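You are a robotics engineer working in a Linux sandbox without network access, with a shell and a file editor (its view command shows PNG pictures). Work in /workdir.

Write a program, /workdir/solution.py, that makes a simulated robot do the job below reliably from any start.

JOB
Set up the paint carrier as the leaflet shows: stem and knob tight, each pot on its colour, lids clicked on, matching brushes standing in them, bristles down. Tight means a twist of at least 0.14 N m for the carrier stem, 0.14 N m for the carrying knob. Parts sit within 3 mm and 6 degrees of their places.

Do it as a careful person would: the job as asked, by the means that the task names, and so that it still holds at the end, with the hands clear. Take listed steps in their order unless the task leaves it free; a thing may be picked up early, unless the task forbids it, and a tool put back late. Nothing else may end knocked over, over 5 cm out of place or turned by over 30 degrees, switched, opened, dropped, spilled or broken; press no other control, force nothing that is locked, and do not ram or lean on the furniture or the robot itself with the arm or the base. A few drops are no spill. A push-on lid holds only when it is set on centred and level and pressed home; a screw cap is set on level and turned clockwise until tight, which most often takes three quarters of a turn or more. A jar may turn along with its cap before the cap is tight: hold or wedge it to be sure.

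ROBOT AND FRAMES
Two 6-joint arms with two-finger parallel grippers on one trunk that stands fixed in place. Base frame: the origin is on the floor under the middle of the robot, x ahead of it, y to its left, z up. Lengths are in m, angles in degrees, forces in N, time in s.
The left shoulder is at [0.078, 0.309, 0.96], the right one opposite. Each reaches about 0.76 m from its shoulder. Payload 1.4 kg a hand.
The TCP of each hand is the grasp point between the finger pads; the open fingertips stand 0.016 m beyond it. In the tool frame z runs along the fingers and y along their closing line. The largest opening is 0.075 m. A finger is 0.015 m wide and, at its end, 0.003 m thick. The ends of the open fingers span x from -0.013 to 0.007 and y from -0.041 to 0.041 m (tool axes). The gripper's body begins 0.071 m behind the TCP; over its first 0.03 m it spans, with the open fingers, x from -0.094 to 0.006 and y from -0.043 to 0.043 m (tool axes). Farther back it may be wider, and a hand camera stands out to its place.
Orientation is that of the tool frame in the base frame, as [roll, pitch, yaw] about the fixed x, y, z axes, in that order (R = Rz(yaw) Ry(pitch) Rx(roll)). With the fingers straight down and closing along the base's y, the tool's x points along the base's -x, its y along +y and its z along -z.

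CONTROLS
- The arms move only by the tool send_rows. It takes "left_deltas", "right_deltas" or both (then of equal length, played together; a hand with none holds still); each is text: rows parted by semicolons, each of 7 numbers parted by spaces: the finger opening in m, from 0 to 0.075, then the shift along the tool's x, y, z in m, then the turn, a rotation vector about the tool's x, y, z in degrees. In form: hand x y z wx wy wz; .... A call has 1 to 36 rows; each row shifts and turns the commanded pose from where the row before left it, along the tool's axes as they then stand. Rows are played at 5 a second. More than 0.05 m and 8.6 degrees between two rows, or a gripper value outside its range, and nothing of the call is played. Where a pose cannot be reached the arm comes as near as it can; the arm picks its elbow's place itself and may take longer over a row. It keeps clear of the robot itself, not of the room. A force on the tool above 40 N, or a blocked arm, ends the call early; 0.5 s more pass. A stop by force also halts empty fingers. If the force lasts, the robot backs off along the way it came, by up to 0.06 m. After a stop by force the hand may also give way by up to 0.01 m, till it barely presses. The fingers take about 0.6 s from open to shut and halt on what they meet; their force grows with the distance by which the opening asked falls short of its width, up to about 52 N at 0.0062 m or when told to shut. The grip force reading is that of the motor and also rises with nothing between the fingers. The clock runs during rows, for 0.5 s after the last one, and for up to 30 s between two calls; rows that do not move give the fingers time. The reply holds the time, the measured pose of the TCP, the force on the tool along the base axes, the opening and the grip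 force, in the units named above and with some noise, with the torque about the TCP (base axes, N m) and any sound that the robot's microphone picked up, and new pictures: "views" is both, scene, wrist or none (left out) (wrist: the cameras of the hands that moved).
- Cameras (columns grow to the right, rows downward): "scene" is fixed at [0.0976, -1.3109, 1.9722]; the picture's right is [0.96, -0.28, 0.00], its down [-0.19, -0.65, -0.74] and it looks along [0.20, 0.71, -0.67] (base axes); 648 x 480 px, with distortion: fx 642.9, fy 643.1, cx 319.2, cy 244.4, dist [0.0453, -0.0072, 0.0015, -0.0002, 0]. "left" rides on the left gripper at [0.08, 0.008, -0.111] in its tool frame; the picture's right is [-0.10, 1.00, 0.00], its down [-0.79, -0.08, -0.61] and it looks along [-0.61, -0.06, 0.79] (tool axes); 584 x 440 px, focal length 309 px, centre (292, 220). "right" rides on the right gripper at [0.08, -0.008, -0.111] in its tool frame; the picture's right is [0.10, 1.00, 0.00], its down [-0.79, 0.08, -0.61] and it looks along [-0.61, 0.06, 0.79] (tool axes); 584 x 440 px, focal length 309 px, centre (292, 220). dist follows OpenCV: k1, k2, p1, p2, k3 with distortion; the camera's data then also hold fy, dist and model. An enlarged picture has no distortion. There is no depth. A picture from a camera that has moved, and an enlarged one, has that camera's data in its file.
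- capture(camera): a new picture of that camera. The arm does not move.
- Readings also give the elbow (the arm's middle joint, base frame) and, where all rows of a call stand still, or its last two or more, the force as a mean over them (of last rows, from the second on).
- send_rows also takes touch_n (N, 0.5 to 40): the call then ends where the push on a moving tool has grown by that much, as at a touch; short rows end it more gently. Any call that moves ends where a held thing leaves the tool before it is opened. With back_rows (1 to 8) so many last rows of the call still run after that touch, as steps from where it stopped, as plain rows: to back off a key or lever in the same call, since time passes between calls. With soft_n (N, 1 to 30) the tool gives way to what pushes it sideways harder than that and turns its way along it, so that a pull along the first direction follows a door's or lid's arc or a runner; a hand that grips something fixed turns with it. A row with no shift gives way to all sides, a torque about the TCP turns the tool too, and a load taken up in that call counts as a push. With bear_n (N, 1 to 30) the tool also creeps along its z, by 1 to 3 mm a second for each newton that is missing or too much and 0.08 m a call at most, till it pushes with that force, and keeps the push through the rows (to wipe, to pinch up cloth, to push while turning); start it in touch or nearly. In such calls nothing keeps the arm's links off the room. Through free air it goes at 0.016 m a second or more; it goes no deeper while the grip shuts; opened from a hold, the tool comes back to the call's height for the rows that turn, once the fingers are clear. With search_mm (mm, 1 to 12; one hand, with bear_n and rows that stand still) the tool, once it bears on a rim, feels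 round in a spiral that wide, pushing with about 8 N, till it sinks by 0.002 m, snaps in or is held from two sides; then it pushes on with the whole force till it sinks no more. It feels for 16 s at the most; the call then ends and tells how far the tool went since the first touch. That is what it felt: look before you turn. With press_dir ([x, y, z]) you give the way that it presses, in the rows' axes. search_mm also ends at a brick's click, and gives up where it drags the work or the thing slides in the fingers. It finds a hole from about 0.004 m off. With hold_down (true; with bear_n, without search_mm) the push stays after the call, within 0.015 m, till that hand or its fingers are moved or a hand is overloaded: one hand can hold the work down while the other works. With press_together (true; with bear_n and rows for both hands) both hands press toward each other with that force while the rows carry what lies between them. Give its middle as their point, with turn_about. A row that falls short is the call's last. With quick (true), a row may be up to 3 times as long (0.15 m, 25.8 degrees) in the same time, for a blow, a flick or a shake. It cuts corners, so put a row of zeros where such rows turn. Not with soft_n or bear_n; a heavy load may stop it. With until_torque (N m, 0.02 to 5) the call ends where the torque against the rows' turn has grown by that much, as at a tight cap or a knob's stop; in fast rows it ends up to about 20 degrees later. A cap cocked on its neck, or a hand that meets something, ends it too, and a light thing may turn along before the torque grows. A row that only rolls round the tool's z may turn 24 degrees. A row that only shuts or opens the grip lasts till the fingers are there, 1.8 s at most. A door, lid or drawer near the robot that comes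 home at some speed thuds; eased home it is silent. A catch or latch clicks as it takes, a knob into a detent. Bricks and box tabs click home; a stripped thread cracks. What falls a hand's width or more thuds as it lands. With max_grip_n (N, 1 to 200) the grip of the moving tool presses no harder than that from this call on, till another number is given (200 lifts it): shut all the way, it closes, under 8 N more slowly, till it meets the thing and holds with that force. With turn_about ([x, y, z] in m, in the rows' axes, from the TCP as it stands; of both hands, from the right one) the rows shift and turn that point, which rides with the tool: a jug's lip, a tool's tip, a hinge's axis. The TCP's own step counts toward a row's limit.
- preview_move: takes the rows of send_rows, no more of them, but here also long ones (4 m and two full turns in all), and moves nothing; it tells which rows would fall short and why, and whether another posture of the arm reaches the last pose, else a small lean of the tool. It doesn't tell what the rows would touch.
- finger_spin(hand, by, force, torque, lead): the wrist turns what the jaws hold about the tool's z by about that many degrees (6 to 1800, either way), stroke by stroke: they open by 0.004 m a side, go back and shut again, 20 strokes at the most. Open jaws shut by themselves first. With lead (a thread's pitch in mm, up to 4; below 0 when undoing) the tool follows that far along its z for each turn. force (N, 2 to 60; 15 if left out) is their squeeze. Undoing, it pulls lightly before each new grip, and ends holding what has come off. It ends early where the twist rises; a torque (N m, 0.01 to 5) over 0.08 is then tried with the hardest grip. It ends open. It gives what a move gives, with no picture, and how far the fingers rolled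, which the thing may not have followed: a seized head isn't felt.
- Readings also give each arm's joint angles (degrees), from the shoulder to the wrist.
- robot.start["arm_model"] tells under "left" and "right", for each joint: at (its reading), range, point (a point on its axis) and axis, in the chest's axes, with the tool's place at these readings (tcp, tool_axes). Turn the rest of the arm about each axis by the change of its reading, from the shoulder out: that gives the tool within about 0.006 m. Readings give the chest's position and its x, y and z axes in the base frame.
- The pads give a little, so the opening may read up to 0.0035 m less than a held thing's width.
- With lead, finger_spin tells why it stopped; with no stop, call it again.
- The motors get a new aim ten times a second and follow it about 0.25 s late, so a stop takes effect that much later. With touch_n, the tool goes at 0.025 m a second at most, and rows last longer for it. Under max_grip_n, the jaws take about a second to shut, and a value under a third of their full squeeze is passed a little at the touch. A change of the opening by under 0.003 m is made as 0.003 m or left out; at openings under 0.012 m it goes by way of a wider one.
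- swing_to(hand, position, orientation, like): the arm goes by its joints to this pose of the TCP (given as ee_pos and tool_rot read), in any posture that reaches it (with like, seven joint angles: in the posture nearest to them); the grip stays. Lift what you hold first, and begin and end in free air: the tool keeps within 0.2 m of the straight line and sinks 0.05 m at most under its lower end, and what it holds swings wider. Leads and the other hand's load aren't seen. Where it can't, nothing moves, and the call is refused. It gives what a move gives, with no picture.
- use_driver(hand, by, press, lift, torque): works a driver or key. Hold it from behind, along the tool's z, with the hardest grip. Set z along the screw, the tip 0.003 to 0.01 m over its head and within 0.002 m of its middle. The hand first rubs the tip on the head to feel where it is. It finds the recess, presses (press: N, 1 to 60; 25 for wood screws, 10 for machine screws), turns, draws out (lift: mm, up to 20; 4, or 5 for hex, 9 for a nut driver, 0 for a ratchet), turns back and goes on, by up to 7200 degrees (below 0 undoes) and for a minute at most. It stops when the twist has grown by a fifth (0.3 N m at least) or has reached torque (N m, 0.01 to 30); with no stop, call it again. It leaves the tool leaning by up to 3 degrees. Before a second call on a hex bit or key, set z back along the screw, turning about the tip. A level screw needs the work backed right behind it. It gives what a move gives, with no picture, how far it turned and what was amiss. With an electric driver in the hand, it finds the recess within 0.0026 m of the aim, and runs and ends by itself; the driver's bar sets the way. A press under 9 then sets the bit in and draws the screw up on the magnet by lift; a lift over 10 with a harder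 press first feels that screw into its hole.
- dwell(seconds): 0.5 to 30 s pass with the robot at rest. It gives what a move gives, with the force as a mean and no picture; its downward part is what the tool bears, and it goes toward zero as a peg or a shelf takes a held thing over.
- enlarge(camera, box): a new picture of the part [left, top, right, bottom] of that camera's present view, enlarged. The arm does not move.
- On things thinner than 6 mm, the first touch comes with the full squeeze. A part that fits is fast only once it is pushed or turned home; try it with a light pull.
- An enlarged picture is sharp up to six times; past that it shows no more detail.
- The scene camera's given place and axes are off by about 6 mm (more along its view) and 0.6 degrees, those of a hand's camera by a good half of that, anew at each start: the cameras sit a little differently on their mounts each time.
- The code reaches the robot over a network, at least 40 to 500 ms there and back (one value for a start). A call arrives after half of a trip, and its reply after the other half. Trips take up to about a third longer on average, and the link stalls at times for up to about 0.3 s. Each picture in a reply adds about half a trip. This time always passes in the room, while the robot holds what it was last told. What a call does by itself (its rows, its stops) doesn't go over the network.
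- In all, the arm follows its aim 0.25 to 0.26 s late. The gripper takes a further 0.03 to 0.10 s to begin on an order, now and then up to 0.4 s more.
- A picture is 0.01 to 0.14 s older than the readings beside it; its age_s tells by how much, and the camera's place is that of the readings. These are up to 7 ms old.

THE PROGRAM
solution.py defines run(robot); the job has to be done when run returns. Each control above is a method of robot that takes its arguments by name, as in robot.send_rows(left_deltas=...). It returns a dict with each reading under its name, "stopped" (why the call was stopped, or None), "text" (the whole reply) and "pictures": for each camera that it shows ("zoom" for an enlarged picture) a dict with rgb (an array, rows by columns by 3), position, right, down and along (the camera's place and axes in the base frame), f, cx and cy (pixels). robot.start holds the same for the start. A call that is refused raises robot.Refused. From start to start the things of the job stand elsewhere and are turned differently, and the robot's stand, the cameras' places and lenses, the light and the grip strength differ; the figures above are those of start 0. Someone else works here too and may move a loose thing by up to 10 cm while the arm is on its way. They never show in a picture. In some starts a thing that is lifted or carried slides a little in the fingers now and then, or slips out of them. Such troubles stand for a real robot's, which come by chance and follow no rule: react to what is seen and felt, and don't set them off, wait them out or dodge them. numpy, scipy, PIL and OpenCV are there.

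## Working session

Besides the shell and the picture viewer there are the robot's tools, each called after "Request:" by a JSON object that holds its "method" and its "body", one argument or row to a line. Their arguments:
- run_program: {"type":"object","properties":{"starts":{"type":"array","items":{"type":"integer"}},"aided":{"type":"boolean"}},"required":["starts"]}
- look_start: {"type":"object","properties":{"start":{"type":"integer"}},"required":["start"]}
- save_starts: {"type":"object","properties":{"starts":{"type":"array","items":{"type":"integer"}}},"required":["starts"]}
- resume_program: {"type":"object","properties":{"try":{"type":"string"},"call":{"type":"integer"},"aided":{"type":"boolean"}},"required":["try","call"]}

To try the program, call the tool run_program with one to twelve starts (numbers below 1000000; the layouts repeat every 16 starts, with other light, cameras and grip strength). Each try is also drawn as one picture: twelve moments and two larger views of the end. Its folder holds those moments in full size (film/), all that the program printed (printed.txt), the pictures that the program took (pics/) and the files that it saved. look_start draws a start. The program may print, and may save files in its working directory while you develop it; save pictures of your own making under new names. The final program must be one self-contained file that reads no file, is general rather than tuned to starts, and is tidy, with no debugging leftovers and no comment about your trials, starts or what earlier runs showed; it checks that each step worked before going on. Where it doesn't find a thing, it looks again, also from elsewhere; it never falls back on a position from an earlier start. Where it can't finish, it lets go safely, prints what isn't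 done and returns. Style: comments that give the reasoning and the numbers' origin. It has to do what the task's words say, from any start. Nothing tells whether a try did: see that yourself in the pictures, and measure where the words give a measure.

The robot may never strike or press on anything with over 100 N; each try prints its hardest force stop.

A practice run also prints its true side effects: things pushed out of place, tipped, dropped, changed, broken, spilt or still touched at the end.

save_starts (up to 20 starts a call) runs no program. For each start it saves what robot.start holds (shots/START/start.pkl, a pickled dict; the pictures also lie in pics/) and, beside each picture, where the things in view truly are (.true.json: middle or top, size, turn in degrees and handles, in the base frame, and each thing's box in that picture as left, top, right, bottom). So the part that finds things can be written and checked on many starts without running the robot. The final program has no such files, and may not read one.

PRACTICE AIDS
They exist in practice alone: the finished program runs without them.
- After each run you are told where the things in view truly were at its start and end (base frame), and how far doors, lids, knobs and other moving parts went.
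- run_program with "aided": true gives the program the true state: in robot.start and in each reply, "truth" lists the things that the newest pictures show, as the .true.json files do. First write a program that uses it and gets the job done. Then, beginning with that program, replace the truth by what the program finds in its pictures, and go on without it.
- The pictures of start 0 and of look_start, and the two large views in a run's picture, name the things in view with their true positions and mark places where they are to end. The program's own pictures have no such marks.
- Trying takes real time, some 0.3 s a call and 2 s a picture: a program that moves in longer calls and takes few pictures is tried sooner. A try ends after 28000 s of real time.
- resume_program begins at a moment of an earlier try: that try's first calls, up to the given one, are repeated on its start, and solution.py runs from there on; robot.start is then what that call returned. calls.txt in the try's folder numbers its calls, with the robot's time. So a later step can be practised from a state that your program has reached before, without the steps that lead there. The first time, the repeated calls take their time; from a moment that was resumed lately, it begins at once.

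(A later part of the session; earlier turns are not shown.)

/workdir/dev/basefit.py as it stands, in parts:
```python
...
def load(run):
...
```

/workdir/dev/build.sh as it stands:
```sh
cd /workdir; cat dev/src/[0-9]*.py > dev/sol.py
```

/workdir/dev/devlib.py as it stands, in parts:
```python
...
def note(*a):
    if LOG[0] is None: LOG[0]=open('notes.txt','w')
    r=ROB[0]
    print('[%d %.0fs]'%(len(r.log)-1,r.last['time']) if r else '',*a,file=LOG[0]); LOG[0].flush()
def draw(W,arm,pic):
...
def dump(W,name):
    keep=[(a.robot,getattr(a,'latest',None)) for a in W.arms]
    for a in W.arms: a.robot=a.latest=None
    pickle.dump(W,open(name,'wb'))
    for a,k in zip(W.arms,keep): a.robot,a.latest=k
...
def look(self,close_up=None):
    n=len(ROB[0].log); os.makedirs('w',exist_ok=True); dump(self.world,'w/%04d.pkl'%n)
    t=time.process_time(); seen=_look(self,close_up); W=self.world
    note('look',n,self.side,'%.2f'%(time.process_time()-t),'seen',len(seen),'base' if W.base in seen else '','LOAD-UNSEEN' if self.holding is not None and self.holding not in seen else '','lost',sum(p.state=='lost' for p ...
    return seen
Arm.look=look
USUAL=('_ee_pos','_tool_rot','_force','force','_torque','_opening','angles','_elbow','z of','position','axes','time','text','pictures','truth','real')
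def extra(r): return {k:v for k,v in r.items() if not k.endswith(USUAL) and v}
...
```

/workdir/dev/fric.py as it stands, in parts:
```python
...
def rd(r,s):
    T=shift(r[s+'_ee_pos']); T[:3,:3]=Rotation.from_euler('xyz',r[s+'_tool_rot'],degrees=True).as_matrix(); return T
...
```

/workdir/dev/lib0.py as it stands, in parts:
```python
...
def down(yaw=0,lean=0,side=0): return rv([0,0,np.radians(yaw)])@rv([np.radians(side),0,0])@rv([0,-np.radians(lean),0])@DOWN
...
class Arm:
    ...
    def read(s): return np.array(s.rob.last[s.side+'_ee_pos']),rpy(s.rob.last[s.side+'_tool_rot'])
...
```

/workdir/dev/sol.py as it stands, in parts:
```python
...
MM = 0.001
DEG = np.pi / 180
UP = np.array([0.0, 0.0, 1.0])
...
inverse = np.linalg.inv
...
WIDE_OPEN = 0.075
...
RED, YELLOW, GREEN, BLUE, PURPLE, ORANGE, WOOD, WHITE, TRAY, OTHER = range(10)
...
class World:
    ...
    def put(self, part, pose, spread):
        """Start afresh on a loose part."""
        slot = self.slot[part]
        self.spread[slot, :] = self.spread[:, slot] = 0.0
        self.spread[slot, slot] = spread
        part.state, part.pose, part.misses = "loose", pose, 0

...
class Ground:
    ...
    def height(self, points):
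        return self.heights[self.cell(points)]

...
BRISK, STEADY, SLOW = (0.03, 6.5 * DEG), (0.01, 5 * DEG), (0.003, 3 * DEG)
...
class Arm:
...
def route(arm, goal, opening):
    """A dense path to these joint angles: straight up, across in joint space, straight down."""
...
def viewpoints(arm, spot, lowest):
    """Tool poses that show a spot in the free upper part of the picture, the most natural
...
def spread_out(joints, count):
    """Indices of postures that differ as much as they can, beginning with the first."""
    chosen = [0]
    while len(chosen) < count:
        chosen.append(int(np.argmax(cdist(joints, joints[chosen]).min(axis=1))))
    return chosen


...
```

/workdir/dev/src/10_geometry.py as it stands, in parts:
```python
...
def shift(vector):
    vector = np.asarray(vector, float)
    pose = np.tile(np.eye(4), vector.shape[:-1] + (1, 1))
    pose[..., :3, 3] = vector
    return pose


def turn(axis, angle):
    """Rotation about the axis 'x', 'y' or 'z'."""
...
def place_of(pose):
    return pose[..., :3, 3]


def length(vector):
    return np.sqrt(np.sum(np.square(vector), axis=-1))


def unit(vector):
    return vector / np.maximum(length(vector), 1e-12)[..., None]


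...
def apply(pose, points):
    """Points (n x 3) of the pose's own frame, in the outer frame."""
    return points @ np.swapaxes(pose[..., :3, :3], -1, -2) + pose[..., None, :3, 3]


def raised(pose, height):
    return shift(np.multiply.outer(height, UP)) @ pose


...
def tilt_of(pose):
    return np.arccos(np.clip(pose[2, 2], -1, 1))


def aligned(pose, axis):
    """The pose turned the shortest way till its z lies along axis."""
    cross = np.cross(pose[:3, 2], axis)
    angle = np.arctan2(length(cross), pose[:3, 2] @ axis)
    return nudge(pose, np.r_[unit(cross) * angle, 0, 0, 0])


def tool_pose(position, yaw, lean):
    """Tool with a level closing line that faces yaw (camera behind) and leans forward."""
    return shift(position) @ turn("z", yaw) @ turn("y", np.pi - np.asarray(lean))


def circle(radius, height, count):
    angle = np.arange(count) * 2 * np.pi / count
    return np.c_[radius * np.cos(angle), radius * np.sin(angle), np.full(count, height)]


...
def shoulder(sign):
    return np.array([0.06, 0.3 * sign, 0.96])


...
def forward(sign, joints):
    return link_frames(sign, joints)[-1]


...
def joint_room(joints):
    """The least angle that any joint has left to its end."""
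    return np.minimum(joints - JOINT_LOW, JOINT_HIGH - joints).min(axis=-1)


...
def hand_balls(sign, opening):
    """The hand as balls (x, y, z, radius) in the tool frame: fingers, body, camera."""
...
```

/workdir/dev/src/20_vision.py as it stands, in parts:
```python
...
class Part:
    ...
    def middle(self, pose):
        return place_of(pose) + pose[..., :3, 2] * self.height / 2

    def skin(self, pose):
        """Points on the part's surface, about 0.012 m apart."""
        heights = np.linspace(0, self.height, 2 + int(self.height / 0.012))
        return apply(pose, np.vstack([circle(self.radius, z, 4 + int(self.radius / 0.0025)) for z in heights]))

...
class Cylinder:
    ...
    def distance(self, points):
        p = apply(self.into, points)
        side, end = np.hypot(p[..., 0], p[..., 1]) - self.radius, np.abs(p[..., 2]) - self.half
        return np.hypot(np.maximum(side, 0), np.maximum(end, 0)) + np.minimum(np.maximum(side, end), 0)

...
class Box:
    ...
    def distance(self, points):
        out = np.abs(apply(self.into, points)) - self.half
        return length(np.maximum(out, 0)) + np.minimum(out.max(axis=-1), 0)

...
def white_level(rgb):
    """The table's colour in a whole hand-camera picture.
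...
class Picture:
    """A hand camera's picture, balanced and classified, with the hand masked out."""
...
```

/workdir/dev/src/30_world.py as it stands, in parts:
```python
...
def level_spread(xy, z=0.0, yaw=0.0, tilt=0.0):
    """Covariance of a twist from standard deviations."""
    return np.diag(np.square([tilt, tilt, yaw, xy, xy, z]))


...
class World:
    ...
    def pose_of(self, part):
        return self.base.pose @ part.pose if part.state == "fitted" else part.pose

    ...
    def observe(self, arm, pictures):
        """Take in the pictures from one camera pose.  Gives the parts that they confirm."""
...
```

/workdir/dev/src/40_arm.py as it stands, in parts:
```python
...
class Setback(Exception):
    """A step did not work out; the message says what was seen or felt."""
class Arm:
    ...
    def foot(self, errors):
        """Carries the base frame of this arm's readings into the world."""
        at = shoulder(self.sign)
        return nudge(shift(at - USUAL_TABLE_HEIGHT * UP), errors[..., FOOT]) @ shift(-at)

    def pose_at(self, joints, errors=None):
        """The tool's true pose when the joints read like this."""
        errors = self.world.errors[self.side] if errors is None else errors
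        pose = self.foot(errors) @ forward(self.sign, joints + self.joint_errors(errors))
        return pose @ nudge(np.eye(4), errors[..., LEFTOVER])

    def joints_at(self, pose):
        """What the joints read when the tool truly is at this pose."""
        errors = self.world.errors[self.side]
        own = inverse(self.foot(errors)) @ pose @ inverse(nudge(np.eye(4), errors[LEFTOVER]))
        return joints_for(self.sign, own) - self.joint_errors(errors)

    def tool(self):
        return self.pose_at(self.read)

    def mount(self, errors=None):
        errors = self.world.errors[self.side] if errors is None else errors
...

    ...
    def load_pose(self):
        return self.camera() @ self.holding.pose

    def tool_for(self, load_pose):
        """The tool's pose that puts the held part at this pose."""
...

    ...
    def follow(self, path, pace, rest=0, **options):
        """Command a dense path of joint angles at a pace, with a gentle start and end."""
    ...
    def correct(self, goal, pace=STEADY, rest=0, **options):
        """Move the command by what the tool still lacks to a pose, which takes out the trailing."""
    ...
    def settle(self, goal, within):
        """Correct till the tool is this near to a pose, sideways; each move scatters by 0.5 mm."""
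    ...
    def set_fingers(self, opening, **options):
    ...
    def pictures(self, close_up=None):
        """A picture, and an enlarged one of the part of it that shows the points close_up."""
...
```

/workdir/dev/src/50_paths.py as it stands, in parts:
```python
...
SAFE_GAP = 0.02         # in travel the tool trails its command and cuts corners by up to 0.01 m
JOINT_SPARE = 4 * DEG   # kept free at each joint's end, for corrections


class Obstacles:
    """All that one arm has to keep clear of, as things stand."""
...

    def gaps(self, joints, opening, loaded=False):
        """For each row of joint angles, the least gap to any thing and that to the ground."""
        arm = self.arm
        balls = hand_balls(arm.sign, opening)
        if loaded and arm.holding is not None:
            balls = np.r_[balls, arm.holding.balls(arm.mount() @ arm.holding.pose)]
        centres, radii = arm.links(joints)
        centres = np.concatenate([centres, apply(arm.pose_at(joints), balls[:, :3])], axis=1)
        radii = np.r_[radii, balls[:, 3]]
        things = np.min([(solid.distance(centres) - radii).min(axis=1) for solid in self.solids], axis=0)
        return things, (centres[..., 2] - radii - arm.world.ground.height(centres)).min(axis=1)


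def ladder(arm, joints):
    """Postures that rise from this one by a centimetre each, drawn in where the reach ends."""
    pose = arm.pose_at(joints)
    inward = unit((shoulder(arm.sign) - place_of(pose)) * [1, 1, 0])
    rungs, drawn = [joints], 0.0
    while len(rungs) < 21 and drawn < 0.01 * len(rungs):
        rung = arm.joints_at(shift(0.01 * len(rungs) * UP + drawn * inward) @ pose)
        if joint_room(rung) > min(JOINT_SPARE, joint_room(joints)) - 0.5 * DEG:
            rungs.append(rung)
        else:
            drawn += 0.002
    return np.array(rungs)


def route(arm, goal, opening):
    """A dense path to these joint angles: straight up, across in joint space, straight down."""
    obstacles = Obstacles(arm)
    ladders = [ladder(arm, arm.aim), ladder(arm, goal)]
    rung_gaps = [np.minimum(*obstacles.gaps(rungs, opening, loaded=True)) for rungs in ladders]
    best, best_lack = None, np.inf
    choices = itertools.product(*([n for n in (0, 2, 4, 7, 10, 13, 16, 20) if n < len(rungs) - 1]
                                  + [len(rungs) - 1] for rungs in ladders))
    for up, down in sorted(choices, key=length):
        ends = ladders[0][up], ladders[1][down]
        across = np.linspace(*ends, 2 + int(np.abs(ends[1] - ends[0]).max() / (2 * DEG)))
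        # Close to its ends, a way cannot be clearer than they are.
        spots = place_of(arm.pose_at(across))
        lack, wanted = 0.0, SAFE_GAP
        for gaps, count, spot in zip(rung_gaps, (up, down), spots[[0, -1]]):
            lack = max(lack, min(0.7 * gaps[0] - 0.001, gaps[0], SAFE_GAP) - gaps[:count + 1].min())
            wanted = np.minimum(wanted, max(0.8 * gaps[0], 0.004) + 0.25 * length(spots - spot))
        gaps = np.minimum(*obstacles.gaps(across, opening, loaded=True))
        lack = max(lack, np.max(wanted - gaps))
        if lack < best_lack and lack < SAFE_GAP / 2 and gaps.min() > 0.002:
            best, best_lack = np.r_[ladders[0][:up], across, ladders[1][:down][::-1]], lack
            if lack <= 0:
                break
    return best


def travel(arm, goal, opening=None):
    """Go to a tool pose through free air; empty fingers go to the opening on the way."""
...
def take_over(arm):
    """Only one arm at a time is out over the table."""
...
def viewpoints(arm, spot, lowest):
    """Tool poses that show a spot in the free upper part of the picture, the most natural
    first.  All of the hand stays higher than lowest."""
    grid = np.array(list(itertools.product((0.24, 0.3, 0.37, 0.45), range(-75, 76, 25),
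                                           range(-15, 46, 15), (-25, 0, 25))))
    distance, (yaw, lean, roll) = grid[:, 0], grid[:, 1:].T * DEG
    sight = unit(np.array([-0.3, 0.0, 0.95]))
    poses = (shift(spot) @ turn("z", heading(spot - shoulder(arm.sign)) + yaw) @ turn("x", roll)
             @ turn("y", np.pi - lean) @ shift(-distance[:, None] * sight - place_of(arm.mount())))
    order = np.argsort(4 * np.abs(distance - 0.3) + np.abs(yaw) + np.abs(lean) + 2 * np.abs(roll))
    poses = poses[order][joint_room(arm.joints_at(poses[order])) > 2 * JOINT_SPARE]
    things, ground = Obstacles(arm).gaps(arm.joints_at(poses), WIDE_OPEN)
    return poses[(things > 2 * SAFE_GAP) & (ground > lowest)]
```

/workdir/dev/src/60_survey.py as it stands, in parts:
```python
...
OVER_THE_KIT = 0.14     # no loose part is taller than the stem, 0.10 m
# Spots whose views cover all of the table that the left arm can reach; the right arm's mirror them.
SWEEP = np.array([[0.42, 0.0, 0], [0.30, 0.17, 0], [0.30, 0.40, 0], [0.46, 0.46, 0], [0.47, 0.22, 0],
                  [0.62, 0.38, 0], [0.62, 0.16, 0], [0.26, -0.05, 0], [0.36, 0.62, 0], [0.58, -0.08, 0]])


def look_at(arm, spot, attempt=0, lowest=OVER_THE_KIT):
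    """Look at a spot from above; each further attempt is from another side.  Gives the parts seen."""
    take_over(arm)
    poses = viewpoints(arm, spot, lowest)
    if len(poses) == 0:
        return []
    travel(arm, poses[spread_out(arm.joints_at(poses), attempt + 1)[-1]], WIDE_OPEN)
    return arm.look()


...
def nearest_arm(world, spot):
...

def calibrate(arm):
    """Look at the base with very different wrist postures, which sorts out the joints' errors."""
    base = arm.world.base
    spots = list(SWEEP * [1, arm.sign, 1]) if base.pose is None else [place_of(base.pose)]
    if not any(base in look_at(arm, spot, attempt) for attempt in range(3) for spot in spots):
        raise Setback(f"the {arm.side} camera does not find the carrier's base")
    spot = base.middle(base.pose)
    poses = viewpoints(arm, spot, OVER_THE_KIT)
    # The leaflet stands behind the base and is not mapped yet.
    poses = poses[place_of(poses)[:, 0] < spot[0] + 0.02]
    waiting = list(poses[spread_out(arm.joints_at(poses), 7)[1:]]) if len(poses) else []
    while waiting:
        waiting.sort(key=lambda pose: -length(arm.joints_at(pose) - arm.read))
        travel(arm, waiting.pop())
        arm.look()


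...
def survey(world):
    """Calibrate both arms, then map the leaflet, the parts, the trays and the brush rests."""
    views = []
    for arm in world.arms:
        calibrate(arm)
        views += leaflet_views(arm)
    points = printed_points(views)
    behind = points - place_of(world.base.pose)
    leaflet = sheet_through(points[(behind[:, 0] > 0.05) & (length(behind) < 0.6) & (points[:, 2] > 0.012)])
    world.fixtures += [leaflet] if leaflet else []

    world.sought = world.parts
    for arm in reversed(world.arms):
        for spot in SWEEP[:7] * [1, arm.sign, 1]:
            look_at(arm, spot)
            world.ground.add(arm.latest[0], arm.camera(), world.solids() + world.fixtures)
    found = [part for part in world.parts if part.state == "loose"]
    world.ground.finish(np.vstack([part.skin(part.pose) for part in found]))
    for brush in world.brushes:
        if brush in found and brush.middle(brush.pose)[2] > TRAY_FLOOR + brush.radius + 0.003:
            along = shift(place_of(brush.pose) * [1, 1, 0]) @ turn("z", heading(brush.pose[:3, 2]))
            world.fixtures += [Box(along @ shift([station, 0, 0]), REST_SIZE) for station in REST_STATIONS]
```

```bash
cd /workdir; head -8 runs/007_start6/notes.txt | cut -c1-400; cut -c1-100 runs/007_start15/notes.txt | awk 'NR%2==0' ; cat > dev/wview.py <<'E'
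import sys; sys.path.insert(0,'/workdir/dev')
from devlib import *
def top(W,truth=()):
    G=W.ground; S=2
    im=np.full(G.SHAPE+(3,),200,np.uint8); im[G.votes<0]=230; im[G.votes>0]=(230,190,150); im[G.heights>0.005]=(120,60,0); im[G.even>0.032]-=np.uint8([40,0,40])
    for f in W.fixtures:
        for z in (0.01,0.05,0.1,0.15,0.2): im.reshape(-1,3)[f.distance(G.points+[0,0,z])<0.003]=(0,0,255-z*1000)
    im=cv2.resize(im,None,fx=S,fy=S,interpolation=cv2.INTER_NEAREST)
    col={RED:(0,0,220),YELLOW:(0,200,230),GREEN:(0,150,0),BLUE:(220,0,0),PURPLE:(160,0,120),ORANGE:(0,120,255),WOOD:(100,150,190),WHITE:(255,255,255)}
    for p in W.parts:
        if p.pose is not None and p.state!='held':
            u=((p.skin(W.pose_of(p))[:,:2]-G.CORNER)/G.CELL+.5)*S; cv2.fillConvexPoly(im,cv2.convexHull(u[:,::-1].astype(np.int32)),col[p.colour])
    return im[::-1,::-1][:,40:-20]
if __name__=='__main__':
    ims=[]
    for run in sys.argv[1:]:
        W=pickle.load(open(run+'/world.pkl','rb')); log=pickle.load(open(run+'/log.pkl','rb'))
        T=[t for l in log for t in l[2].get('truth',[])][::-1]; E=[]
        for p in W.parts:
            if p.state=='loose' and p.kind!='knob' and T:
                c=p.middle(p.pose)+(.74+.006*(p.kind in('base','stem')))*UP; t=min(T,key=lambda t:length(t['centre']-c)); E.append((c-t['centre'])/MM)
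        E=np.array(E).reshape(-1,3)
        print(run,'lost',[str(p) for p in W.parts if p.state=='lost'],'miss',[str(p) for p in W.parts if p.misses],'mean',E.mean(0).round(1),'sd',E.std(0).round(1),'zmax %.1f'%np.abs(E[:,2]).max(),len(W.fixtures))
        ims.append(top(W))
    while len(ims)%3 and len(ims)>3: ims.append(ims[0]*0)
    cv2.imwrite('dev/m.png',np.vstack([np.hstack(ims[i:i+3]) for i in range(0,len(ims),3)]))
E
python dev/wview.py runs/007_start15
```

```text
[3 7s] look 3 right 0.33 seen 1 base  lost 17 
[5 12s] look 5 right 0.08 seen 1 base  lost 17 
[7 15s] look 7 right 0.08 seen 1 base  lost 17 
[8 18s]    ! {'right hand out of reach, approached as far as the arm can': "row 8 (row 8: the arm would meet the robot's body; short by 0.004 m and 2.0 degrees)"}
[8 18s] Traceback (most recent call last):
  File "/workdir/dev/devlib.py", line 44, in run
    try: main(rob)
         ~~~~^^^^^
[5 9s] look 5 right 0.38 seen 1 base  lost 17 
[9 18s] look 9 right 0.07 seen 1 base  lost 17 
[13 26s] look 13 right 0.07 seen 1 base  lost 17 
[17 36s] look 17 right 0.07 seen 1 base  lost 17 
[21 42s] look 21 right 0.06 seen 1 base  lost 17 
[26 55s] look 26 left 0.09 seen 1 base  lost 17 
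[30 61s] look 30 left 0.08 seen 1 base  lost 17 
[34 68s] look 34 left 0.07 seen 1 base  lost 17 
[38 79s] look 38 left 0.09 seen 1 base  lost 17 
[42 86s] look 42 left 0.07 seen 1 base  lost 17 
[46 93s] look 46 left 0.29 seen 4 base  lost 14 
[50 100s] look 50 left 0.18 seen 3   lost 9 
[54 107s] look 54 left 0.21 seen 5   lost 8 
[58 114s] look 58 left 0.16 seen 4   lost 8 
[63 128s] look 63 right 0.21 seen 3 base  lost 8 
[67 135s] look 67 right 0.20 seen 5   lost 1 
[71 142s] look 71 right 0.09 seen 0   lost 1 
runs/007_start15 lost ['knob'] miss [] mean [ 2.8  4.  -0.3] sd [2.5 2.2 0.9] zmax 2.3 12Traceback (most recent call last):
  File "/workdir/dev/wview.py", line 24, in <module>
    ims.append(top(W))
               ~~~^^^
  File "/workdir/dev/wview.py", line 5, in top
    im=np.full(G.SHAPE+(3,),200,np.uint8); im[G.votes<0]=230; im[G.votes>0]=(230,190,150); im[G.heights>0.005]=(120,60,0); im[G.even>0.032]-=np.uint8([40,0,40])
                                           ~~^^^^^^^^^^^
IndexError: boolean index did not match indexed array along axis 0; size of axis is 180 but size of corresponding boolean axis is 61200
```

```bash
cd /workdir; sed -i 's/im\[G.votes<0\]/im[G.votes.reshape(G.SHAPE)<0]/; s/im\[G.votes>0\]/im[G.votes.reshape(G.SHAPE)>0]/' dev/wview.py; python dev/wview.py runs/007_start15; cp dev/m.png /tmp/top.png
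cat > dev/relook.py <<'E'
# usage: relook.py RUN n1 n2 ... : repeats the looks at these call numbers and draws them
import sys; sys.path.insert(0,'/workdir/dev')
from devlib import *
import devlib
class Fake:
    def __init__(s,log,n): s.log=log; s.n=n
    def capture(s,camera): return s.log[s.n][2]
def setup(run,log,n):
    W=pickle.load(open(run+'/w/%04d.pkl'%n,'rb')); a=[a for a in W.arms if a.side==log[n][1]['camera']][0]
    a.robot=Fake(log,n); pics=a.pictures()
    if n+1<len(log) and log[n+1][0]=='enlarge': pics.append(Picture(log[n+1][2]['pictures']['zoom'],white_level(log[n][2]['pictures'][a.side]['rgb']),inverse(a.mount()),a.opening))
    return W,a,pics
if __name__=='__main__':
    run=sys.argv[1]; log=pickle.load(open(run+'/log.pkl','rb')); ims=[]
    for arg in sys.argv[2:]:
        n=int(arg.rstrip('zbl')); W,a,pics=setup(run,log,n)
        seen=W.observe(a,pics); print(n,[str(p) for p in seen],'miss',[str(p) for p in W.parts if p.misses])
        for pic in (pics if 'b' in arg else pics[-1:] if 'z' in arg else pics[:1]):
            im=draw(W,a,pic)
            if 'l' in arg: im=np.uint8([(0,0,220),(0,200,230),(0,150,0),(220,0,0),(160,0,120),(0,120,255),(100,150,190),(255,255,255),(230,190,150),(40,40,40)])[pic.label]
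            c=np.zeros((440,584,3),np.uint8); k=min(440/im.shape[0],584/im.shape[1],1); im=cv2.resize(im,None,fx=k,fy=k); c[:im.shape[0],:im.shape[1]]=im; cv2.putText(c,arg,(5,18),0,.6,(0,0,255),2); ims.append(c)
    while len(ims)%3 and len(ims)>3: ims.append(ims[0]*0)
    cv2.imwrite('dev/m.png',np.vstack([np.hstack(ims[i:i+3]) for i in range(0,len(ims),3)]))
E
tail -7 runs/007_start15/notes.txt; python dev/relook.py runs/007_start15 64 65 && python -c "
import cv2,numpy as np
a=cv2.imread('/tmp/top.png');b=cv2.imread('dev/m.png');a=cv2.resize(a,(a.shape[1]*440//a.shape[0],440));cv2.imwrite('dev/m.png',np.hstack([a,b]))"
python - <<'E'
import sys; sys.path.insert(0,'/workdir/dev')
from devlib import *
log=pickle.load(open('runs/007_start6/log.pkl','rb')); r=log[-1][2]; print({k:v for k,v in r.items() if k.startswith('right_')})
from fric import rd
T=rd(r,'right'); print(apply(T,np.array([[.087,-.009,-.12],[-.044,0,-.166]])))
E
```

```text
runs/007_start15 lost ['knob'] miss [] mean [ 2.8  4.  -0.3] sd [2.5 2.2 0.9] zmax 2.3 12
[61 124s] look 61 right 0.22 seen 8 base  lost 8 
[63 128s] look 63 right 0.21 seen 3 base  lost 8 
[65 131s] look 65 right 0.35 seen 7 base  lost 2 
[67 135s] look 67 right 0.20 seen 5   lost 1 
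[69 139s] look 69 right 0.15 seen 4 base  lost 1 
[71 142s] look 71 right 0.09 seen 0   lost 1 
[73 145s] look 73 right 0.11 seen 2 base  lost 1 
{'right_ee_pos': [0.1425, -0.1764, 0.966], 'right_tool_rot': [-167.8, 35.0, -141.2], 'right_contact_force': [-2.2, 2.7, -0.4], 'right_torque': [-0.26, -0.03, -0.63], 'right_opening': 0.075, 'right_grasp_force': 0.1, 'right_joint angles': [82.3, -41.8, 0.0, 136.9, 66.8, 122.6, 42.0], 'right_elbow': [0.0389, -0.4552, 1.1571]}
[[ 0.023 -0.251  1.014]
 [ 0.076 -0.185  1.124]]Traceback (most recent call last):
  File "/workdir/dev/relook.py", line 16, in <module>
    n=int(arg.rstrip('zbl')); W,a,pics=setup(run,log,n)
                                       ~~~~~^^^^^^^^^^^
  File "/workdir/dev/relook.py", line 9, in setup
    W=pickle.load(open(run+'/w/%04d.pkl'%n,'rb')); a=[a for a in W.arms if a.side==log[n][1]['camera']][0]
                  ~~~~^^^^^^^^^^^^^^^^^^^^^^^^^^
FileNotFoundError: [Errno 2] No such file or directory: 'runs/007_start15/w/0064.pkl'
```

View /workdir/dev/m.png

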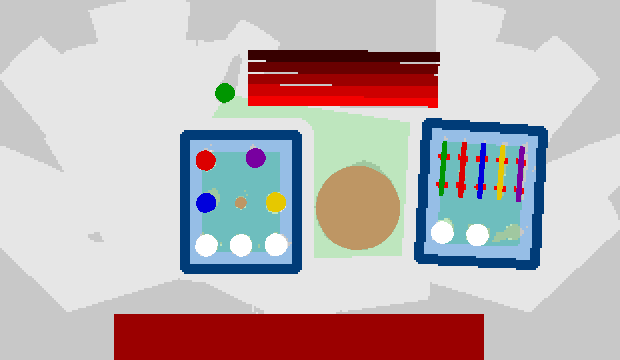

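```bash
cd /workdir; python dev/relook.py runs/007_start15 65 65l 67
```

```text
65 ['base', 'lid', 'lid', 'red brush', 'yellow brush', 'blue brush', 'purple brush'] miss []
65 ['base', 'lid', 'lid', 'red brush', 'yellow brush', 'blue brush', 'purple brush'] miss []
67 ['blue brush', 'red brush', 'yellow brush', 'purple brush', 'green brush'] miss []
```

View /workdir/dev/m.png

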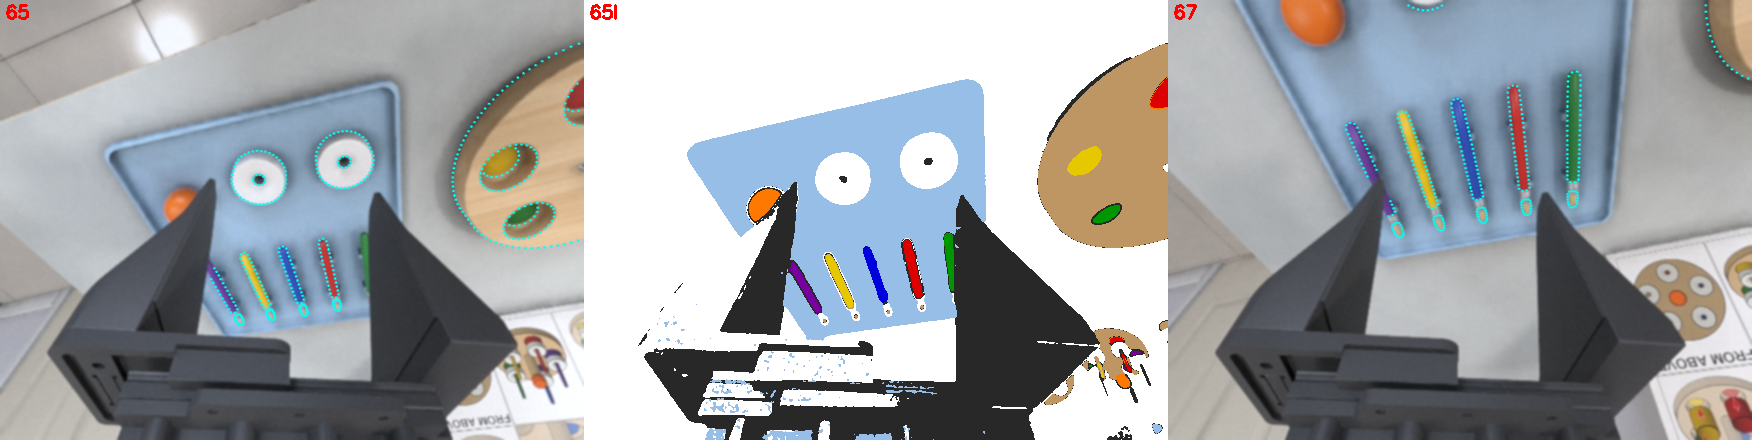

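```bash
cd /workdir; python - <<'E'
s=open('/workdir/dev/src/50_paths.py').read()
a=s.index('    def gaps(self'); b=s.index('def ladder')
s=s[:a]+'''    def gaps(self, joints, opening, loaded=False):
        """For each row of joint angles: the least gap to anything, and apart from that, the
        gap between the ground and the fingertips or their load."""
        arm = self.arm
        balls = hand_balls(arm.sign, opening)
        if loaded and arm.holding is not None:
            balls = np.r_[balls, arm.holding.balls(arm.mount() @ arm.holding.pose)]
        hand = apply(arm.pose_at(joints), balls[:, :3])
        links, link_radii = arm.links(joints)
        centres, radii = np.concatenate([hand, links], axis=1), np.r_[balls[:, 3], link_radii]
        ground, tips = centres[..., 2] - radii - arm.world.ground.height(centres), radii < 0.004
        gaps = [solid.distance(centres) - radii for solid in self.solids] + [ground[:, ~tips]]
        # The robot stops a hand that comes near its own shoulder or the mast between the arms.
        gaps += [length((hand - shoulder(arm.sign))[..., :2]) - balls[:, 3] - 0.06, hand[..., 0] - 0.06]
        return np.min([gap.min(axis=1) for gap in gaps], axis=0), ground[:, tips].min(axis=1)


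'''+s[b:]
s=s.replace('range(-15, 46, 15)','range(-30, 46, 15)').replace('[-0.3, 0.0, 0.95]','[-0.33, 0.0, 0.94]').replace('''    things, ground = Obstacles(arm).gaps(arm.joints_at(poses), WIDE_OPEN)
    return poses[(things > 2 * SAFE_GAP) & (ground > lowest)]''','''    if len(poses) == 0:
        return poses
    things, ground = Obstacles(arm).gaps(arm.joints_at(poses), NEARLY_SHUT)
    return poses[(things > 1.5 * SAFE_GAP) & (ground > lowest)]''').replace('All of the hand stays higher','The fingertips stay higher')
s=s.replace('''for corrections
''','''for corrections
NEARLY_SHUT = 0.015     # the fingers hide least of the picture like this
''')
open('/workdir/dev/src/50_paths.py','w').write(s)
s=open('/workdir/dev/src/60_survey.py').read()
a=s.index('# Spots whose'); b=s.index('def look_at')
s=s[:a]+'''# Spots whose views cover all of the table that the left arm can reach; the right arm's mirror them.
SWEEP = np.array([[0.42, 0.0, 0], [0.27, 0.0, 0], [0.27, 0.25, 0], [0.27, 0.5, 0], [0.42, 0.55, 0],
                  [0.44, 0.27, 0], [0.62, 0.45, 0], [0.64, 0.2, 0], [0.56, -0.04, 0]])
# The kit is laid out on both sides of the base; spots for the left side, from the base.
BESIDE_BASE = np.array([[-0.08, 0.22, 0], [-0.08, 0.40, 0], [0.05, 0.42, 0], [0.05, 0.22, 0],
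                        [0.19, 0.24, 0], [0.20, 0.42, 0]])


'''+s[b:]
s=s.replace('attempt + 1)[-1]], WIDE_OPEN)','attempt + 1)[-1]], NEARLY_SHUT)')
s=s.replace('for spot in SWEEP[:7] * [1, arm.sign, 1]:','for spot in place_of(world.base.pose) + BESIDE_BASE * [1, arm.sign, 1]:')
s=s.replace('''    found = [part for part in world.parts if part.state == "loose"]
''','''    for part in world.parts:
        if part.state == "lost":
            search(world, part)
    found = [part for part in world.parts if part.state == "loose"]
''')
s=s.replace('''def calibrate(arm):''','''def search(world, part):
    """Look for a part where it was last seen, round about there, then all over the table."""
    views = []
    if part.pose is not None:
        spot = part.middle(part.pose) * [1, 1, 0]
        views += [(nearest_arm(world, spot), spot, attempt) for attempt in range(3)]
        views += [(nearest_arm(world, spot), spot + offset, 0) for offset in circle(0.12, 0, 4)]
    views += [(arm, spot, attempt) for attempt in range(2) for arm in world.arms
              for spot in SWEEP * [1, arm.sign, 1]]
    return any(part in look_at(*view) for view in views)


def calibrate(arm):''')
open('/workdir/dev/src/60_survey.py','w').write(s)
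E
cat > dev/src/70_grips.py <<'E'


# ======================================================================================
# Choosing grips.  The closing line always crosses the part's axis at a right angle, so a
# grip is a lean and a height, and the hand may stand at any angle round the axis.
# ======================================================================================

class Handling:
    """How one kind of part is handled.

    leans: of the tool against the axis.  heights: of the pinch over the foot.  depth: tool z
    of the pinch.  gap: left on each side by the open fingers.  squeeze: grip force.
    entry: how far over its seat the part first meets its mate."""

    def __init__(self, leans, heights, depth, gap, squeeze, entry):
        self.leans, self.heights = np.array(list(itertools.product(leans, heights))).T * [[DEG], [MM]]
        self.grips = tool_pose(np.outer(self.heights, UP), 0.0, self.leans) @ shift(-depth * MM * UP)
        self.gap, self.squeeze, self.entry = gap * MM, squeeze, entry * MM


# An upright tool reaches only about 0.5 m, so grips lean forward.  A brush is picked up lying,
# and its lean counts from the axis as it stands in the pot.
HANDLING = {
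    "stem": Handling((10, 20, 30, 40, 50), (72,), 4, 8, 30, 12),
    "knob": Handling((0, 10, 20, 30, 40), (16,), 6, 8, 30, 12),
    "pot": Handling((15, 25, 35, 45, 55, 62), (40,), 4, 7, 20, 15),
    "lid": Handling((0, 10, 20, 30, 40), (11,), 10, 6, 45, 10),
    "brush": Handling((-46, -54, -62), (84, 126), 10, 7, 20, 58),
}
ROUND_THE_AXIS = turn("z", np.arange(0, 360, 10) * DEG)


def opening_for(part):
    return 2 * (part.radius + HANDLING[part.kind].gap)


def awkwardness(arm, obstacles, poses, opening, headroom):
    """A cost for working at each of these tool poses: near 0 for a relaxed arm with room
    round the hand, infinite where the hand does not fit or cannot rise by headroom."""
    joints = arm.joints_at(poses)
    room = np.minimum(joint_room(joints), joint_room(arm.joints_at(raised(poses, headroom))))
    cost, within = np.full(room.shape, np.inf), room > JOINT_SPARE
    if within.any():
        things, ground = obstacles.gaps(joints[within], opening)
        terms = [np.maximum(0.014 - things, 0) / 0.004, np.maximum(0.002 - ground, 0) / 0.001,
                 np.maximum(16 * DEG - room[within], 0) / (8 * DEG),
                 (joints[within, 4] - np.pi / 2) / (60 * DEG), joints[within, 5] / (120 * DEG)]
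        cost[within] = np.where((things > 0.002) & (ground > -0.001), np.sum(np.square(terms), axis=0), np.inf)
    return cost


class Options:
    """For each grip, the best way for an arm to hold a part at a pose: its cost and tool pose."""

    def __init__(self, arm, part, pose, grips=None, headroom=0.03):
        grips = HANDLING[part.kind].grips if grips is None else grips
        obstacles = Obstacles(arm, [part] + arm.world.arms)
        poses = pose @ ROUND_THE_AXIS @ grips[:, None]
        self.round = awkwardness(arm, obstacles, poses, opening_for(part), headroom)
        self.cost, self.tool = self.round.min(axis=1), poses[np.arange(len(grips)), self.round.argmin(axis=1)]
E
cat > dev/src/80_skills.py <<'E'


# ======================================================================================
# Handling one part.
# ======================================================================================

def downward(arm):
    return (arm.tool()[:3, :3].T @ -UP).round(4).tolist()


def pick_up(arm, part, grip):
    """Grip a loose part after a last look at it, lift it and see how it lies in the fingers."""
    take_over(arm)
    for _ in range(3):
        options, expected = Options(arm, part, part.pose, grip[None]), part.pose
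        if not np.isfinite(options.cost[0]):
            raise Setback(f"there is no room for the fingers at the {part}")
        local = inverse(part.pose) @ options.tool[0]
        # The fingertips reach 0.018 m below the TCP, and stay 0.02 m over the part.
        clear = part.skin(part.pose)[:, 2].max() + 0.038 - options.tool[0][2, 3]
        rungs = ladder(arm, arm.joints_at(options.tool[0]))
        travel(arm, arm.pose_at(rungs[:int(round(clear / 0.01)) + 1][-1]), opening_for(part))
        if part not in arm.look(part.skin(part.pose)):
            part.state = "lost"
            raise Setback(f"the {part} is not where it was")
        if length(part.skin(part.pose) - part.skin(expected)).max() < 0.008:
            break
    arm.correct(raised(part.pose @ local, 0.004))
    if part not in arm.look():
        raise Setback(f"the {part} is not seen between the fingers")
    arm.settle(part.pose @ local, 0.001)
    arm.set_fingers(0, max_grip_n=HANDLING[part.kind].squeeze)
    take_hold(arm, part, part.pose)
    arm.follow(ladder(arm, arm.aim)[:3], STEADY)
    look_at_load(arm)


def take_hold(arm, part, pose):
    """Check that the fingers have shut on the part, which they centre and square up."""
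    if not -0.0045 < arm.opening - 2 * part.radius < 0.003:
        raise Setback(f"the fingers shut to {arm.opening:.4f} m, which is not the {part}'s width")
    local = inverse(arm.tool()) @ pose
    local = aligned(local, unit(local[:3, 2] * [1, 0, 1]))
    local[1, 3] = 0.0
    arm.holding, part.state, part.pose = part, "held", inverse(arm.mount()) @ local


def look_at_load(arm):
    """Look, and make sure that the part is still in the hand.  Gives the parts seen."""
    for _ in range(2):
        seen = arm.look(arm.holding.skin(arm.load_pose()))
        if arm.holding in seen:
            return seen
    raise Setback(f"the {arm.holding} is not seen in the fingers")


def over(arm, seat, height):
    """The nearest tool pose that holds the part on the seat's axis, this high over it."""
    load = aligned(arm.load_pose(), seat[:3, 2])
    load[:3, 3] = place_of(seat) + height * UP
    return arm.tool_for(load)


def offset_from(arm, seat):
    """How the held part's foot lies from the seat, and the angle between their axes."""
    relative = inverse(seat) @ arm.load_pose()
    return seat[:3, :3] @ place_of(relative), tilt_of(relative)


def line_up(arm, seat):
    """Bring the held part just over the mouth of a seat (a pose in the base's frame).  Part and
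    base are measured in the same picture, so the arm's and the camera's errors drop out."""
    base, entry = arm.world.base, HANDLING[arm.holding.kind].entry
    for _ in range(3):
        expected = base.pose @ seat
        grip = inverse(arm.mount() @ arm.holding.pose)
        options = Options(arm, arm.holding, expected, grip[None], entry + 0.02)
        if not np.isfinite(options.cost[0]):
            raise Setback(f"the {arm.holding}'s place cannot be reached with this grip")
        travel(arm, raised(options.tool[0], entry + 0.02))
        if base not in look_at_load(arm):
            raise Setback("the base is not seen under the hand")
        if length(place_of(base.pose @ seat) - place_of(expected)) < 0.008:
            break
    for tolerance in np.array([0.6, 0.6, 0.8, 1.0, 1.5]) * MM:
        arm.settle(over(arm, base.pose @ seat, entry + 0.004), 0.5 * MM)
        seen = look_at_load(arm)
        offset, tilt = offset_from(arm, base.pose @ seat)
        trace("line_up", offset / MM, tilt / DEG)
        if base in seen and length(offset[:2]) < tolerance and tilt < 2.5 * DEG * tolerance / MM:
            return
    raise Setback(f"the {arm.holding} does not come to rest over its place")


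def let_go(arm):
    part = arm.holding
    pose = arm.load_pose()
    arm.set_fingers(opening_for(part))
    arm.holding = None
    arm.world.put(part, pose, level_spread(0.004, 0.002, 5 * DEG, 2 * DEG))
    return part
E
cat > dev/src/05_trace.py <<'E'
def trace(*a): pass
E
echo 'sol.trace=note' >> dev/devlib.py
sh dev/build.sh
cat > solution.py <<'E'
import sys; sys.path.insert(0,'/workdir/dev')
from devlib import *
@wrap_run
def run(robot):
    W=World(); W.arms=[Arm(robot,s,W) for s in ('right','left')]
    survey(W); dump(W,'world.pkl'); note('surveyed')
    L=W.arms[1]; p=W.stem
    c=Options(L,p,p.pose).cost+Options(L,p,W.base.pose@p.seat()).cost; note(c)
    pick_up(L,p,HANDLING['stem'].grips[1]); note('held',place_of(L.mount()@p.pose)/MM,(L.mount()@p.pose)[:3,2],L.opening)
    line_up(L,p.seat()); dump(W,'lined.pkl'); note('lined')
    seat=W.base.pose@p.seat()
    for h in np.arange(14,-1,-1.5):
        L.correct(over(L,seat,h*MM),SLOW,rest=2); note(h,offset_from(L,seat)[0]/MM,L.force,L.torque)
        if L.force[2]>9: break
    look_at_load(L); note(offset_from(L,W.base.pose@p.seat())[0]/MM); dump(W,'on.pkl')
E
```

```text
(no output)
```

Request:
{"method": "run_program", "body": {
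  "starts": [6],
  "aided": true
}}

```text
start 6: the program ran to its end; ended at 21 s after 11 calls; force stops 0; side effects: none; picture: runs/008_start6/film.png
truly, at the start (base frame, m): carrier base middle [0.387, -0.114, 0.761], turned -161.0 degrees; red pot middle [0.545, 0.276, 0.771], turned -90.0 degrees; red stubby brush middle [0.502, -0.361, 0.756], turned -86.0 degrees; yellow pot middle [0.44, 0.104, 0.771], turned -90.0 degrees; yellow stubby brush middle [0.508, -0.457, 0.756], turned -86.0 degrees; green pot middle [0.56, 0.093, 0.771], turned -61.0 degrees; green stubby brush middle [0.498, -0.313, 0.756], turned -86.0 degrees; blue pot middle [0.44, 0.276, 0.771], turned -90.0 degrees; blue stubby brush middle [0.505, -0.409, 0.756], turned -86.0 degrees; purple pot middle [0.729, 0.158, 0.767], turned 137.0 degrees; purple stubby brush middle [0.511, -0.505, 0.756], turned -86.0 degrees; funnel lid middle [0.335, 0.276, 0.752], turned 90.0 degrees; funnel lid middle [0.335, 0.19, 0.752], turned 90.0 degrees; funnel lid middle [0.335, 0.104, 0.752], turned 90.0 degrees; funnel lid middle [0.338, -0.334, 0.752], turned 94.0 degrees; funnel lid middle [0.325, -0.443, 0.752], turned -10.0 degrees
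truly, at the end (base frame, m): carrier base middle [0.387, -0.114, 0.761], turned -161.0 degrees; red pot middle [0.545, 0.276, 0.771], turned -90.0 degrees; red stubby brush middle [0.502, -0.361, 0.756], turned -86.0 degrees; yellow pot middle [0.44, 0.104, 0.771], turned -90.0 degrees; yellow stubby brush middle [0.508, -0.457, 0.756], turned -86.0 degrees; green pot middle [0.56, 0.093, 0.771], turned -61.0 degrees; green stubby brush middle [0.498, -0.313, 0.756], turned -86.0 degrees; blue pot middle [0.44, 0.276, 0.771], turned -90.0 degrees; blue stubby brush middle [0.505, -0.409, 0.756], turned -86.0 degrees; purple pot middle [0.729, 0.158, 0.767], turned 137.0 degrees; purple stubby brush middle [0.511, -0.505, 0.756], turned -86.0 degrees; funnel lid middle [0.335, 0.276, 0.752], turned 90.0 degrees; funnel lid middle [0.335, 0.19, 0.752], turned 90.0 degrees; funnel lid middle [0.335, 0.104, 0.752], turned 90.0 degrees; funnel lid middle [0.338, -0.334, 0.752], turned 94.0 degrees; funnel lid middle [0.325, -0.443, 0.752], turned -10.0 degrees
ibrate(arm)
    ~~~~~~~~~^^^^^
  File "/workdir/dev/sol.py", line 1332, in calibrate
    travel(arm, waiting.pop())
    ~~~~~~^^^^^^^^^^^^^^^^^^^^
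  File "/workdir/dev/sol.py", line 1232, in travel
    raise Setback(f"no clear way for the {arm.side} arm")
sol.Setback: no clear way for the right arm
```

```bash
cd /workdir; tail -42 runs/008_start6/notes.txt | cut -c1-220
```

```text
[3 7s] look 3 right 0.33 seen 1 base  lost 17 
[5 11s] look 5 right 0.07 seen 1 base  lost 17 
[7 14s] look 7 right 0.07 seen 1 base  lost 17 
[9 18s] look 9 right 0.07 seen 1 base  lost 17 
[11 21s] look 11 right 0.07 seen 1 base  lost 17 
[11 21s] Traceback (most recent call last):
  File "/workdir/dev/devlib.py", line 44, in run
    try: main(rob)
         ~~~~^^^^^
  File "solution.py", line 6, in run
    survey(W); dump(W,'world.pkl'); note('surveyed')
    ~~~~~~^^^
  File "/workdir/dev/sol.py", line 1353, in survey
    calibrate(arm)
    ~~~~~~~~~^^^^^
  File "/workdir/dev/sol.py", line 1332, in calibrate
    travel(arm, waiting.pop())
    ~~~~~~^^^^^^^^^^^^^^^^^^^^
  File "/workdir/dev/sol.py", line 1232, in travel
    raise Setback(f"no clear way for the {arm.side} arm")
sol.Setback: no clear way for the right arm
```

```bash
cd /workdir; python - <<'E'
import sys; sys.path.insert(0,'/workdir/dev')
from devlib import *
W=pickle.load(open('runs/008_start6/w/0011.pkl','rb')); a=W.arms[0]
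print(a.aim/DEG,place_of(a.tool()),Obstacles(a).gaps(a.aim[None],.015), place_of(W.arms[1].tool()))
spot=W.base.middle(W.base.pose); P=viewpoints(a,spot,.14); P=P[place_of(P)[:,0]<spot[0]+.02]
for p in P[spread_out(a.joints_at(P),7)]:
    q=a.joints_at(p); print(q/DEG,place_of(p),route(a,q,.015) is not None,np.min(Obstacles(a).gaps(np.linspace(a.aim,q,20),.015)))
E
```

```text
[ -45.94  -23.11  138.87   72.09   45.49 -102.33] [ 0.21 -0.34  0.19] (array([0.04]), array([0.16])) [0.24 0.5  0.25]
[30.73 26.69 83.52 67.67 88.94  3.02] [ 0.36 -0.12  0.19] True 0.0413962425270117
[ -45.65  -22.66  138.84   72.27   45.5  -102.52] [ 0.22 -0.34  0.19] True 0.04131891497987454
[ 47.06 -24.42 132.59  45.16 104.79  94.44] [ 0.24 -0.11  0.22] False -0.026998755645634323
[ 43.06 -22.56 129.91  48.09 100.42 -61.74] [ 0.28 -0.19  0.23] True 0.0413962425270117
[ 13.07  16.43  85.91  76.14  74.05 -89.71] [ 0.4  -0.22  0.23] True 0.0413962425270117
[-11.39 -12.55 132.15  48.81  52.01 -29.01] [ 0.28 -0.26  0.19] True 0.0413962425270117
[  2.     9.19 117.75  43.14  61.23  47.96] [ 0.35 -0.18  0.17] True 0.03960669780756454
```

```bash
cd /workdir; python - <<'E'
s=open('/workdir/dev/src/50_paths.py').read()
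s=s.replace('''    for up, down in sorted(choices, key=length):
        ends = ladders[0][up], ladders[1][down]
        across = np.linspace(*ends, 2 + int(np.abs(ends[1] - ends[0]).max() / (2 * DEG)))
''','''    for bow, (up, down) in itertools.product((0.0, 0.4, 0.8), sorted(choices, key=length)):
        ends = np.array([ladders[0][up], ladders[1][down]])
        detour = bow * np.r_[0, RELAXED - ends.mean(axis=0)[1:4], 0, 0]
        share = np.linspace(0, 1, 2 + int(np.max(np.ptp(ends, axis=0) + 3 * np.abs(detour)) / (2 * DEG)))
        across = ends[0] + np.outer(share, ends[1] - ends[0]) + np.outer(np.sin(np.pi * share), detour)
''').replace('''straight up, across in joint space, straight down."""''','''straight up, across in joint space, straight down.
    The lowest clear one is taken; where there is none, the crossing bows toward a relaxed arm."""''')
s=s.replace('''like this
''','''like this
RELAXED = np.array([5, 95, 60]) * DEG   # joints 2 to 4 with the hand high and away from the shoulder
''',1)
open('/workdir/dev/src/50_paths.py','w').write(s)
E
sh dev/build.sh
```

```text
(no output)
```

Request:
{"method": "run_program", "body": {
  "starts": [6],
  "aided": true
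}}

```text
start 6: the program ran to its end; ended at 169 s after 116 calls; force stops 0; side effects: carrier stem is still touched; picture: runs/009_start6/film.png
truly, at the start (base frame, m): carrier base middle [0.387, -0.114, 0.761], turned -161.0 degrees; red pot middle [0.545, 0.276, 0.771], turned -90.0 degrees; red stubby brush middle [0.502, -0.361, 0.756], turned -86.0 degrees; yellow pot middle [0.44, 0.104, 0.771], turned -90.0 degrees; yellow stubby brush middle [0.508, -0.457, 0.756], turned -86.0 degrees; green pot middle [0.56, 0.093, 0.771], turned -61.0 degrees; green stubby brush middle [0.498, -0.313, 0.756], turned -86.0 degrees; blue pot middle [0.44, 0.276, 0.771], turned -90.0 degrees; blue stubby brush middle [0.505, -0.409, 0.756], turned -86.0 degrees; purple pot middle [0.729, 0.158, 0.767], turned 137.0 degrees; purple stubby brush middle [0.511, -0.505, 0.756], turned -86.0 degrees; funnel lid middle [0.335, 0.276, 0.752], turned 90.0 degrees; funnel lid middle [0.335, 0.19, 0.752], turned 90.0 degrees; funnel lid middle [0.335, 0.104, 0.752], turned 90.0 degrees; funnel lid middle [0.338, -0.334, 0.752], turned 94.0 degrees; funnel lid middle [0.325, -0.443, 0.752], turned -10.0 degrees
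truly, at the end (base frame, m): carrier base middle [0.387, -0.114, 0.761], turned -161.0 degrees; red stubby brush middle [0.502, -0.361, 0.756], turned -86.0 degrees; yellow stubby brush middle [0.508, -0.457, 0.756], turned -86.0 degrees; green pot middle [0.56, 0.093, 0.771], turned -61.0 degrees; green stubby brush middle [0.498, -0.313, 0.756], turned -86.0 degrees; blue stubby brush middle [0.505, -0.409, 0.756], turned -86.0 degrees; purple pot middle [0.729, 0.158, 0.767], turned 137.0 degrees; purple stubby brush middle [0.511, -0.505, 0.756], turned -86.0 degrees; funnel lid middle [0.335, 0.276, 0.752], turned 90.0 degrees; funnel lid middle [0.335, 0.19, 0.752], turned 90.0 degrees; funnel lid middle [0.335, 0.104, 0.752], turned 90.0 degrees; funnel lid middle [0.338, -0.334, 0.752], turned 94.0 degrees; funnel lid middle [0.325, -0.443, 0.752], turned -10.0 degrees; carrier stem middle [0.387, -0.114, 0.821], turned 67.0 degrees; carrying knob middle [0.332, -0.501, 0.759], turned 177.0 degrees; carrier tray middle [0.444, -0.413, 0.748], turned -86.0 degrees
```

```bash
cd /workdir; tail -36 runs/009_start6/notes.txt | cut -c1-220
```

```text
[48 84s] look 48 left 0.25 seen 5   lost 10 
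[50 88s] look 50 left 0.24 seen 8 base  lost 8 
[52 90s] look 52 left 0.18 seen 5 base  lost 8 
[54 92s] look 54 left 0.17 seen 3   lost 8 
[57 99s] look 57 right 0.23 seen 4 base  lost 5 
[59 102s] look 59 right 0.27 seen 8   lost 0 
[61 104s] look 61 right 0.18 seen 5   lost 0 
[63 108s] look 63 right 0.16 seen 6 base  lost 0 
[65 110s] look 65 right 0.16 seen 5   lost 0 
[67 113s] look 67 right 0.13 seen 3   lost 0 
[67 113s] surveyed
[67 113s] [inf  0.  0.  0.  0.]
[71 120s] look 70 left 0.24 seen 6 base  lost 0 
[73 123s] look 73 left 0.17 seen 6 base  lost 0 
[80 130s] look 79 left 0.25 seen 5 base  lost 0 
[80 130s] held [24.06  1.01 69.59] [-0.32  0.   -0.95] 0.0269
[83 135s] look 82 left 0.26 seen 4 base  lost 0 
[90 141s] look 89 left 0.22 seen 4 base  lost 0 
[90 141s] line_up [ 2.02 -2.01 18.9 ] 0.29461346877126277
[97 147s] look 96 left 0.22 seen 4 base  lost 0 
[97 147s] line_up [ 0.95  2.13 14.67] 0.49545239349583436
[104 152s] look 103 left 0.22 seen 4 base  lost 0 
[104 152s] line_up [ 0.22  0.45 15.48] 0.19710553572482745
[104 152s] lined
[105 154s] 14.0 [ 0.24  0.01 15.19] [-2.89  3.63 -1.2 ] [-0.03 -0.03  0.03]
[106 156s] 12.5 [ 0.22  0.01 11.45] [ 1.18 -1.69  0.49] [ 0.02  0.   -0.03]
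[107 158s] 11.0 [ 0.18 -0.06 11.46] [ 1.68 -2.33  0.57] [-0.01 -0.01 -0.03]
[108 159s] 9.5 [-0.35 -0.22  8.66] [ 2.19 -2.64 -0.07] [-0.01  0.01 -0.01]
[109 160s] 8.0 [-0.07 -0.4   8.45] [-2.5   3.32 -1.05] [-0.01 -0.01 -0.01]
[110 162s] 6.5 [-0.39 -0.27  7.16] [ 0.98 -1.43  0.06] [-0.02 -0.01  0.03]
[111 164s] 5.0 [-0.32  0.07  4.11] [ 1.53 -1.61 -0.2 ] [-0.04 -0.04  0.03]
[112 165s] 3.5 [ 0.03 -0.38  5.56] [-2.34  2.96 -0.66] [-0.01 -0.02  0.  ]
[113 167s] 2.0 [-0.96  0.87  1.77] [ 3.12 -3.66  5.3 ] [0.09 0.02 0.01]
[114 168s] 0.5 [-0.55  0.76  1.94] [-3.67  4.68  2.31] [-0.1  -0.13  0.01]
[116 168s] look 115 left 0.21 seen 5 base  lost 0 
[116 168s] [ 0.61 -1.03  1.55]
```

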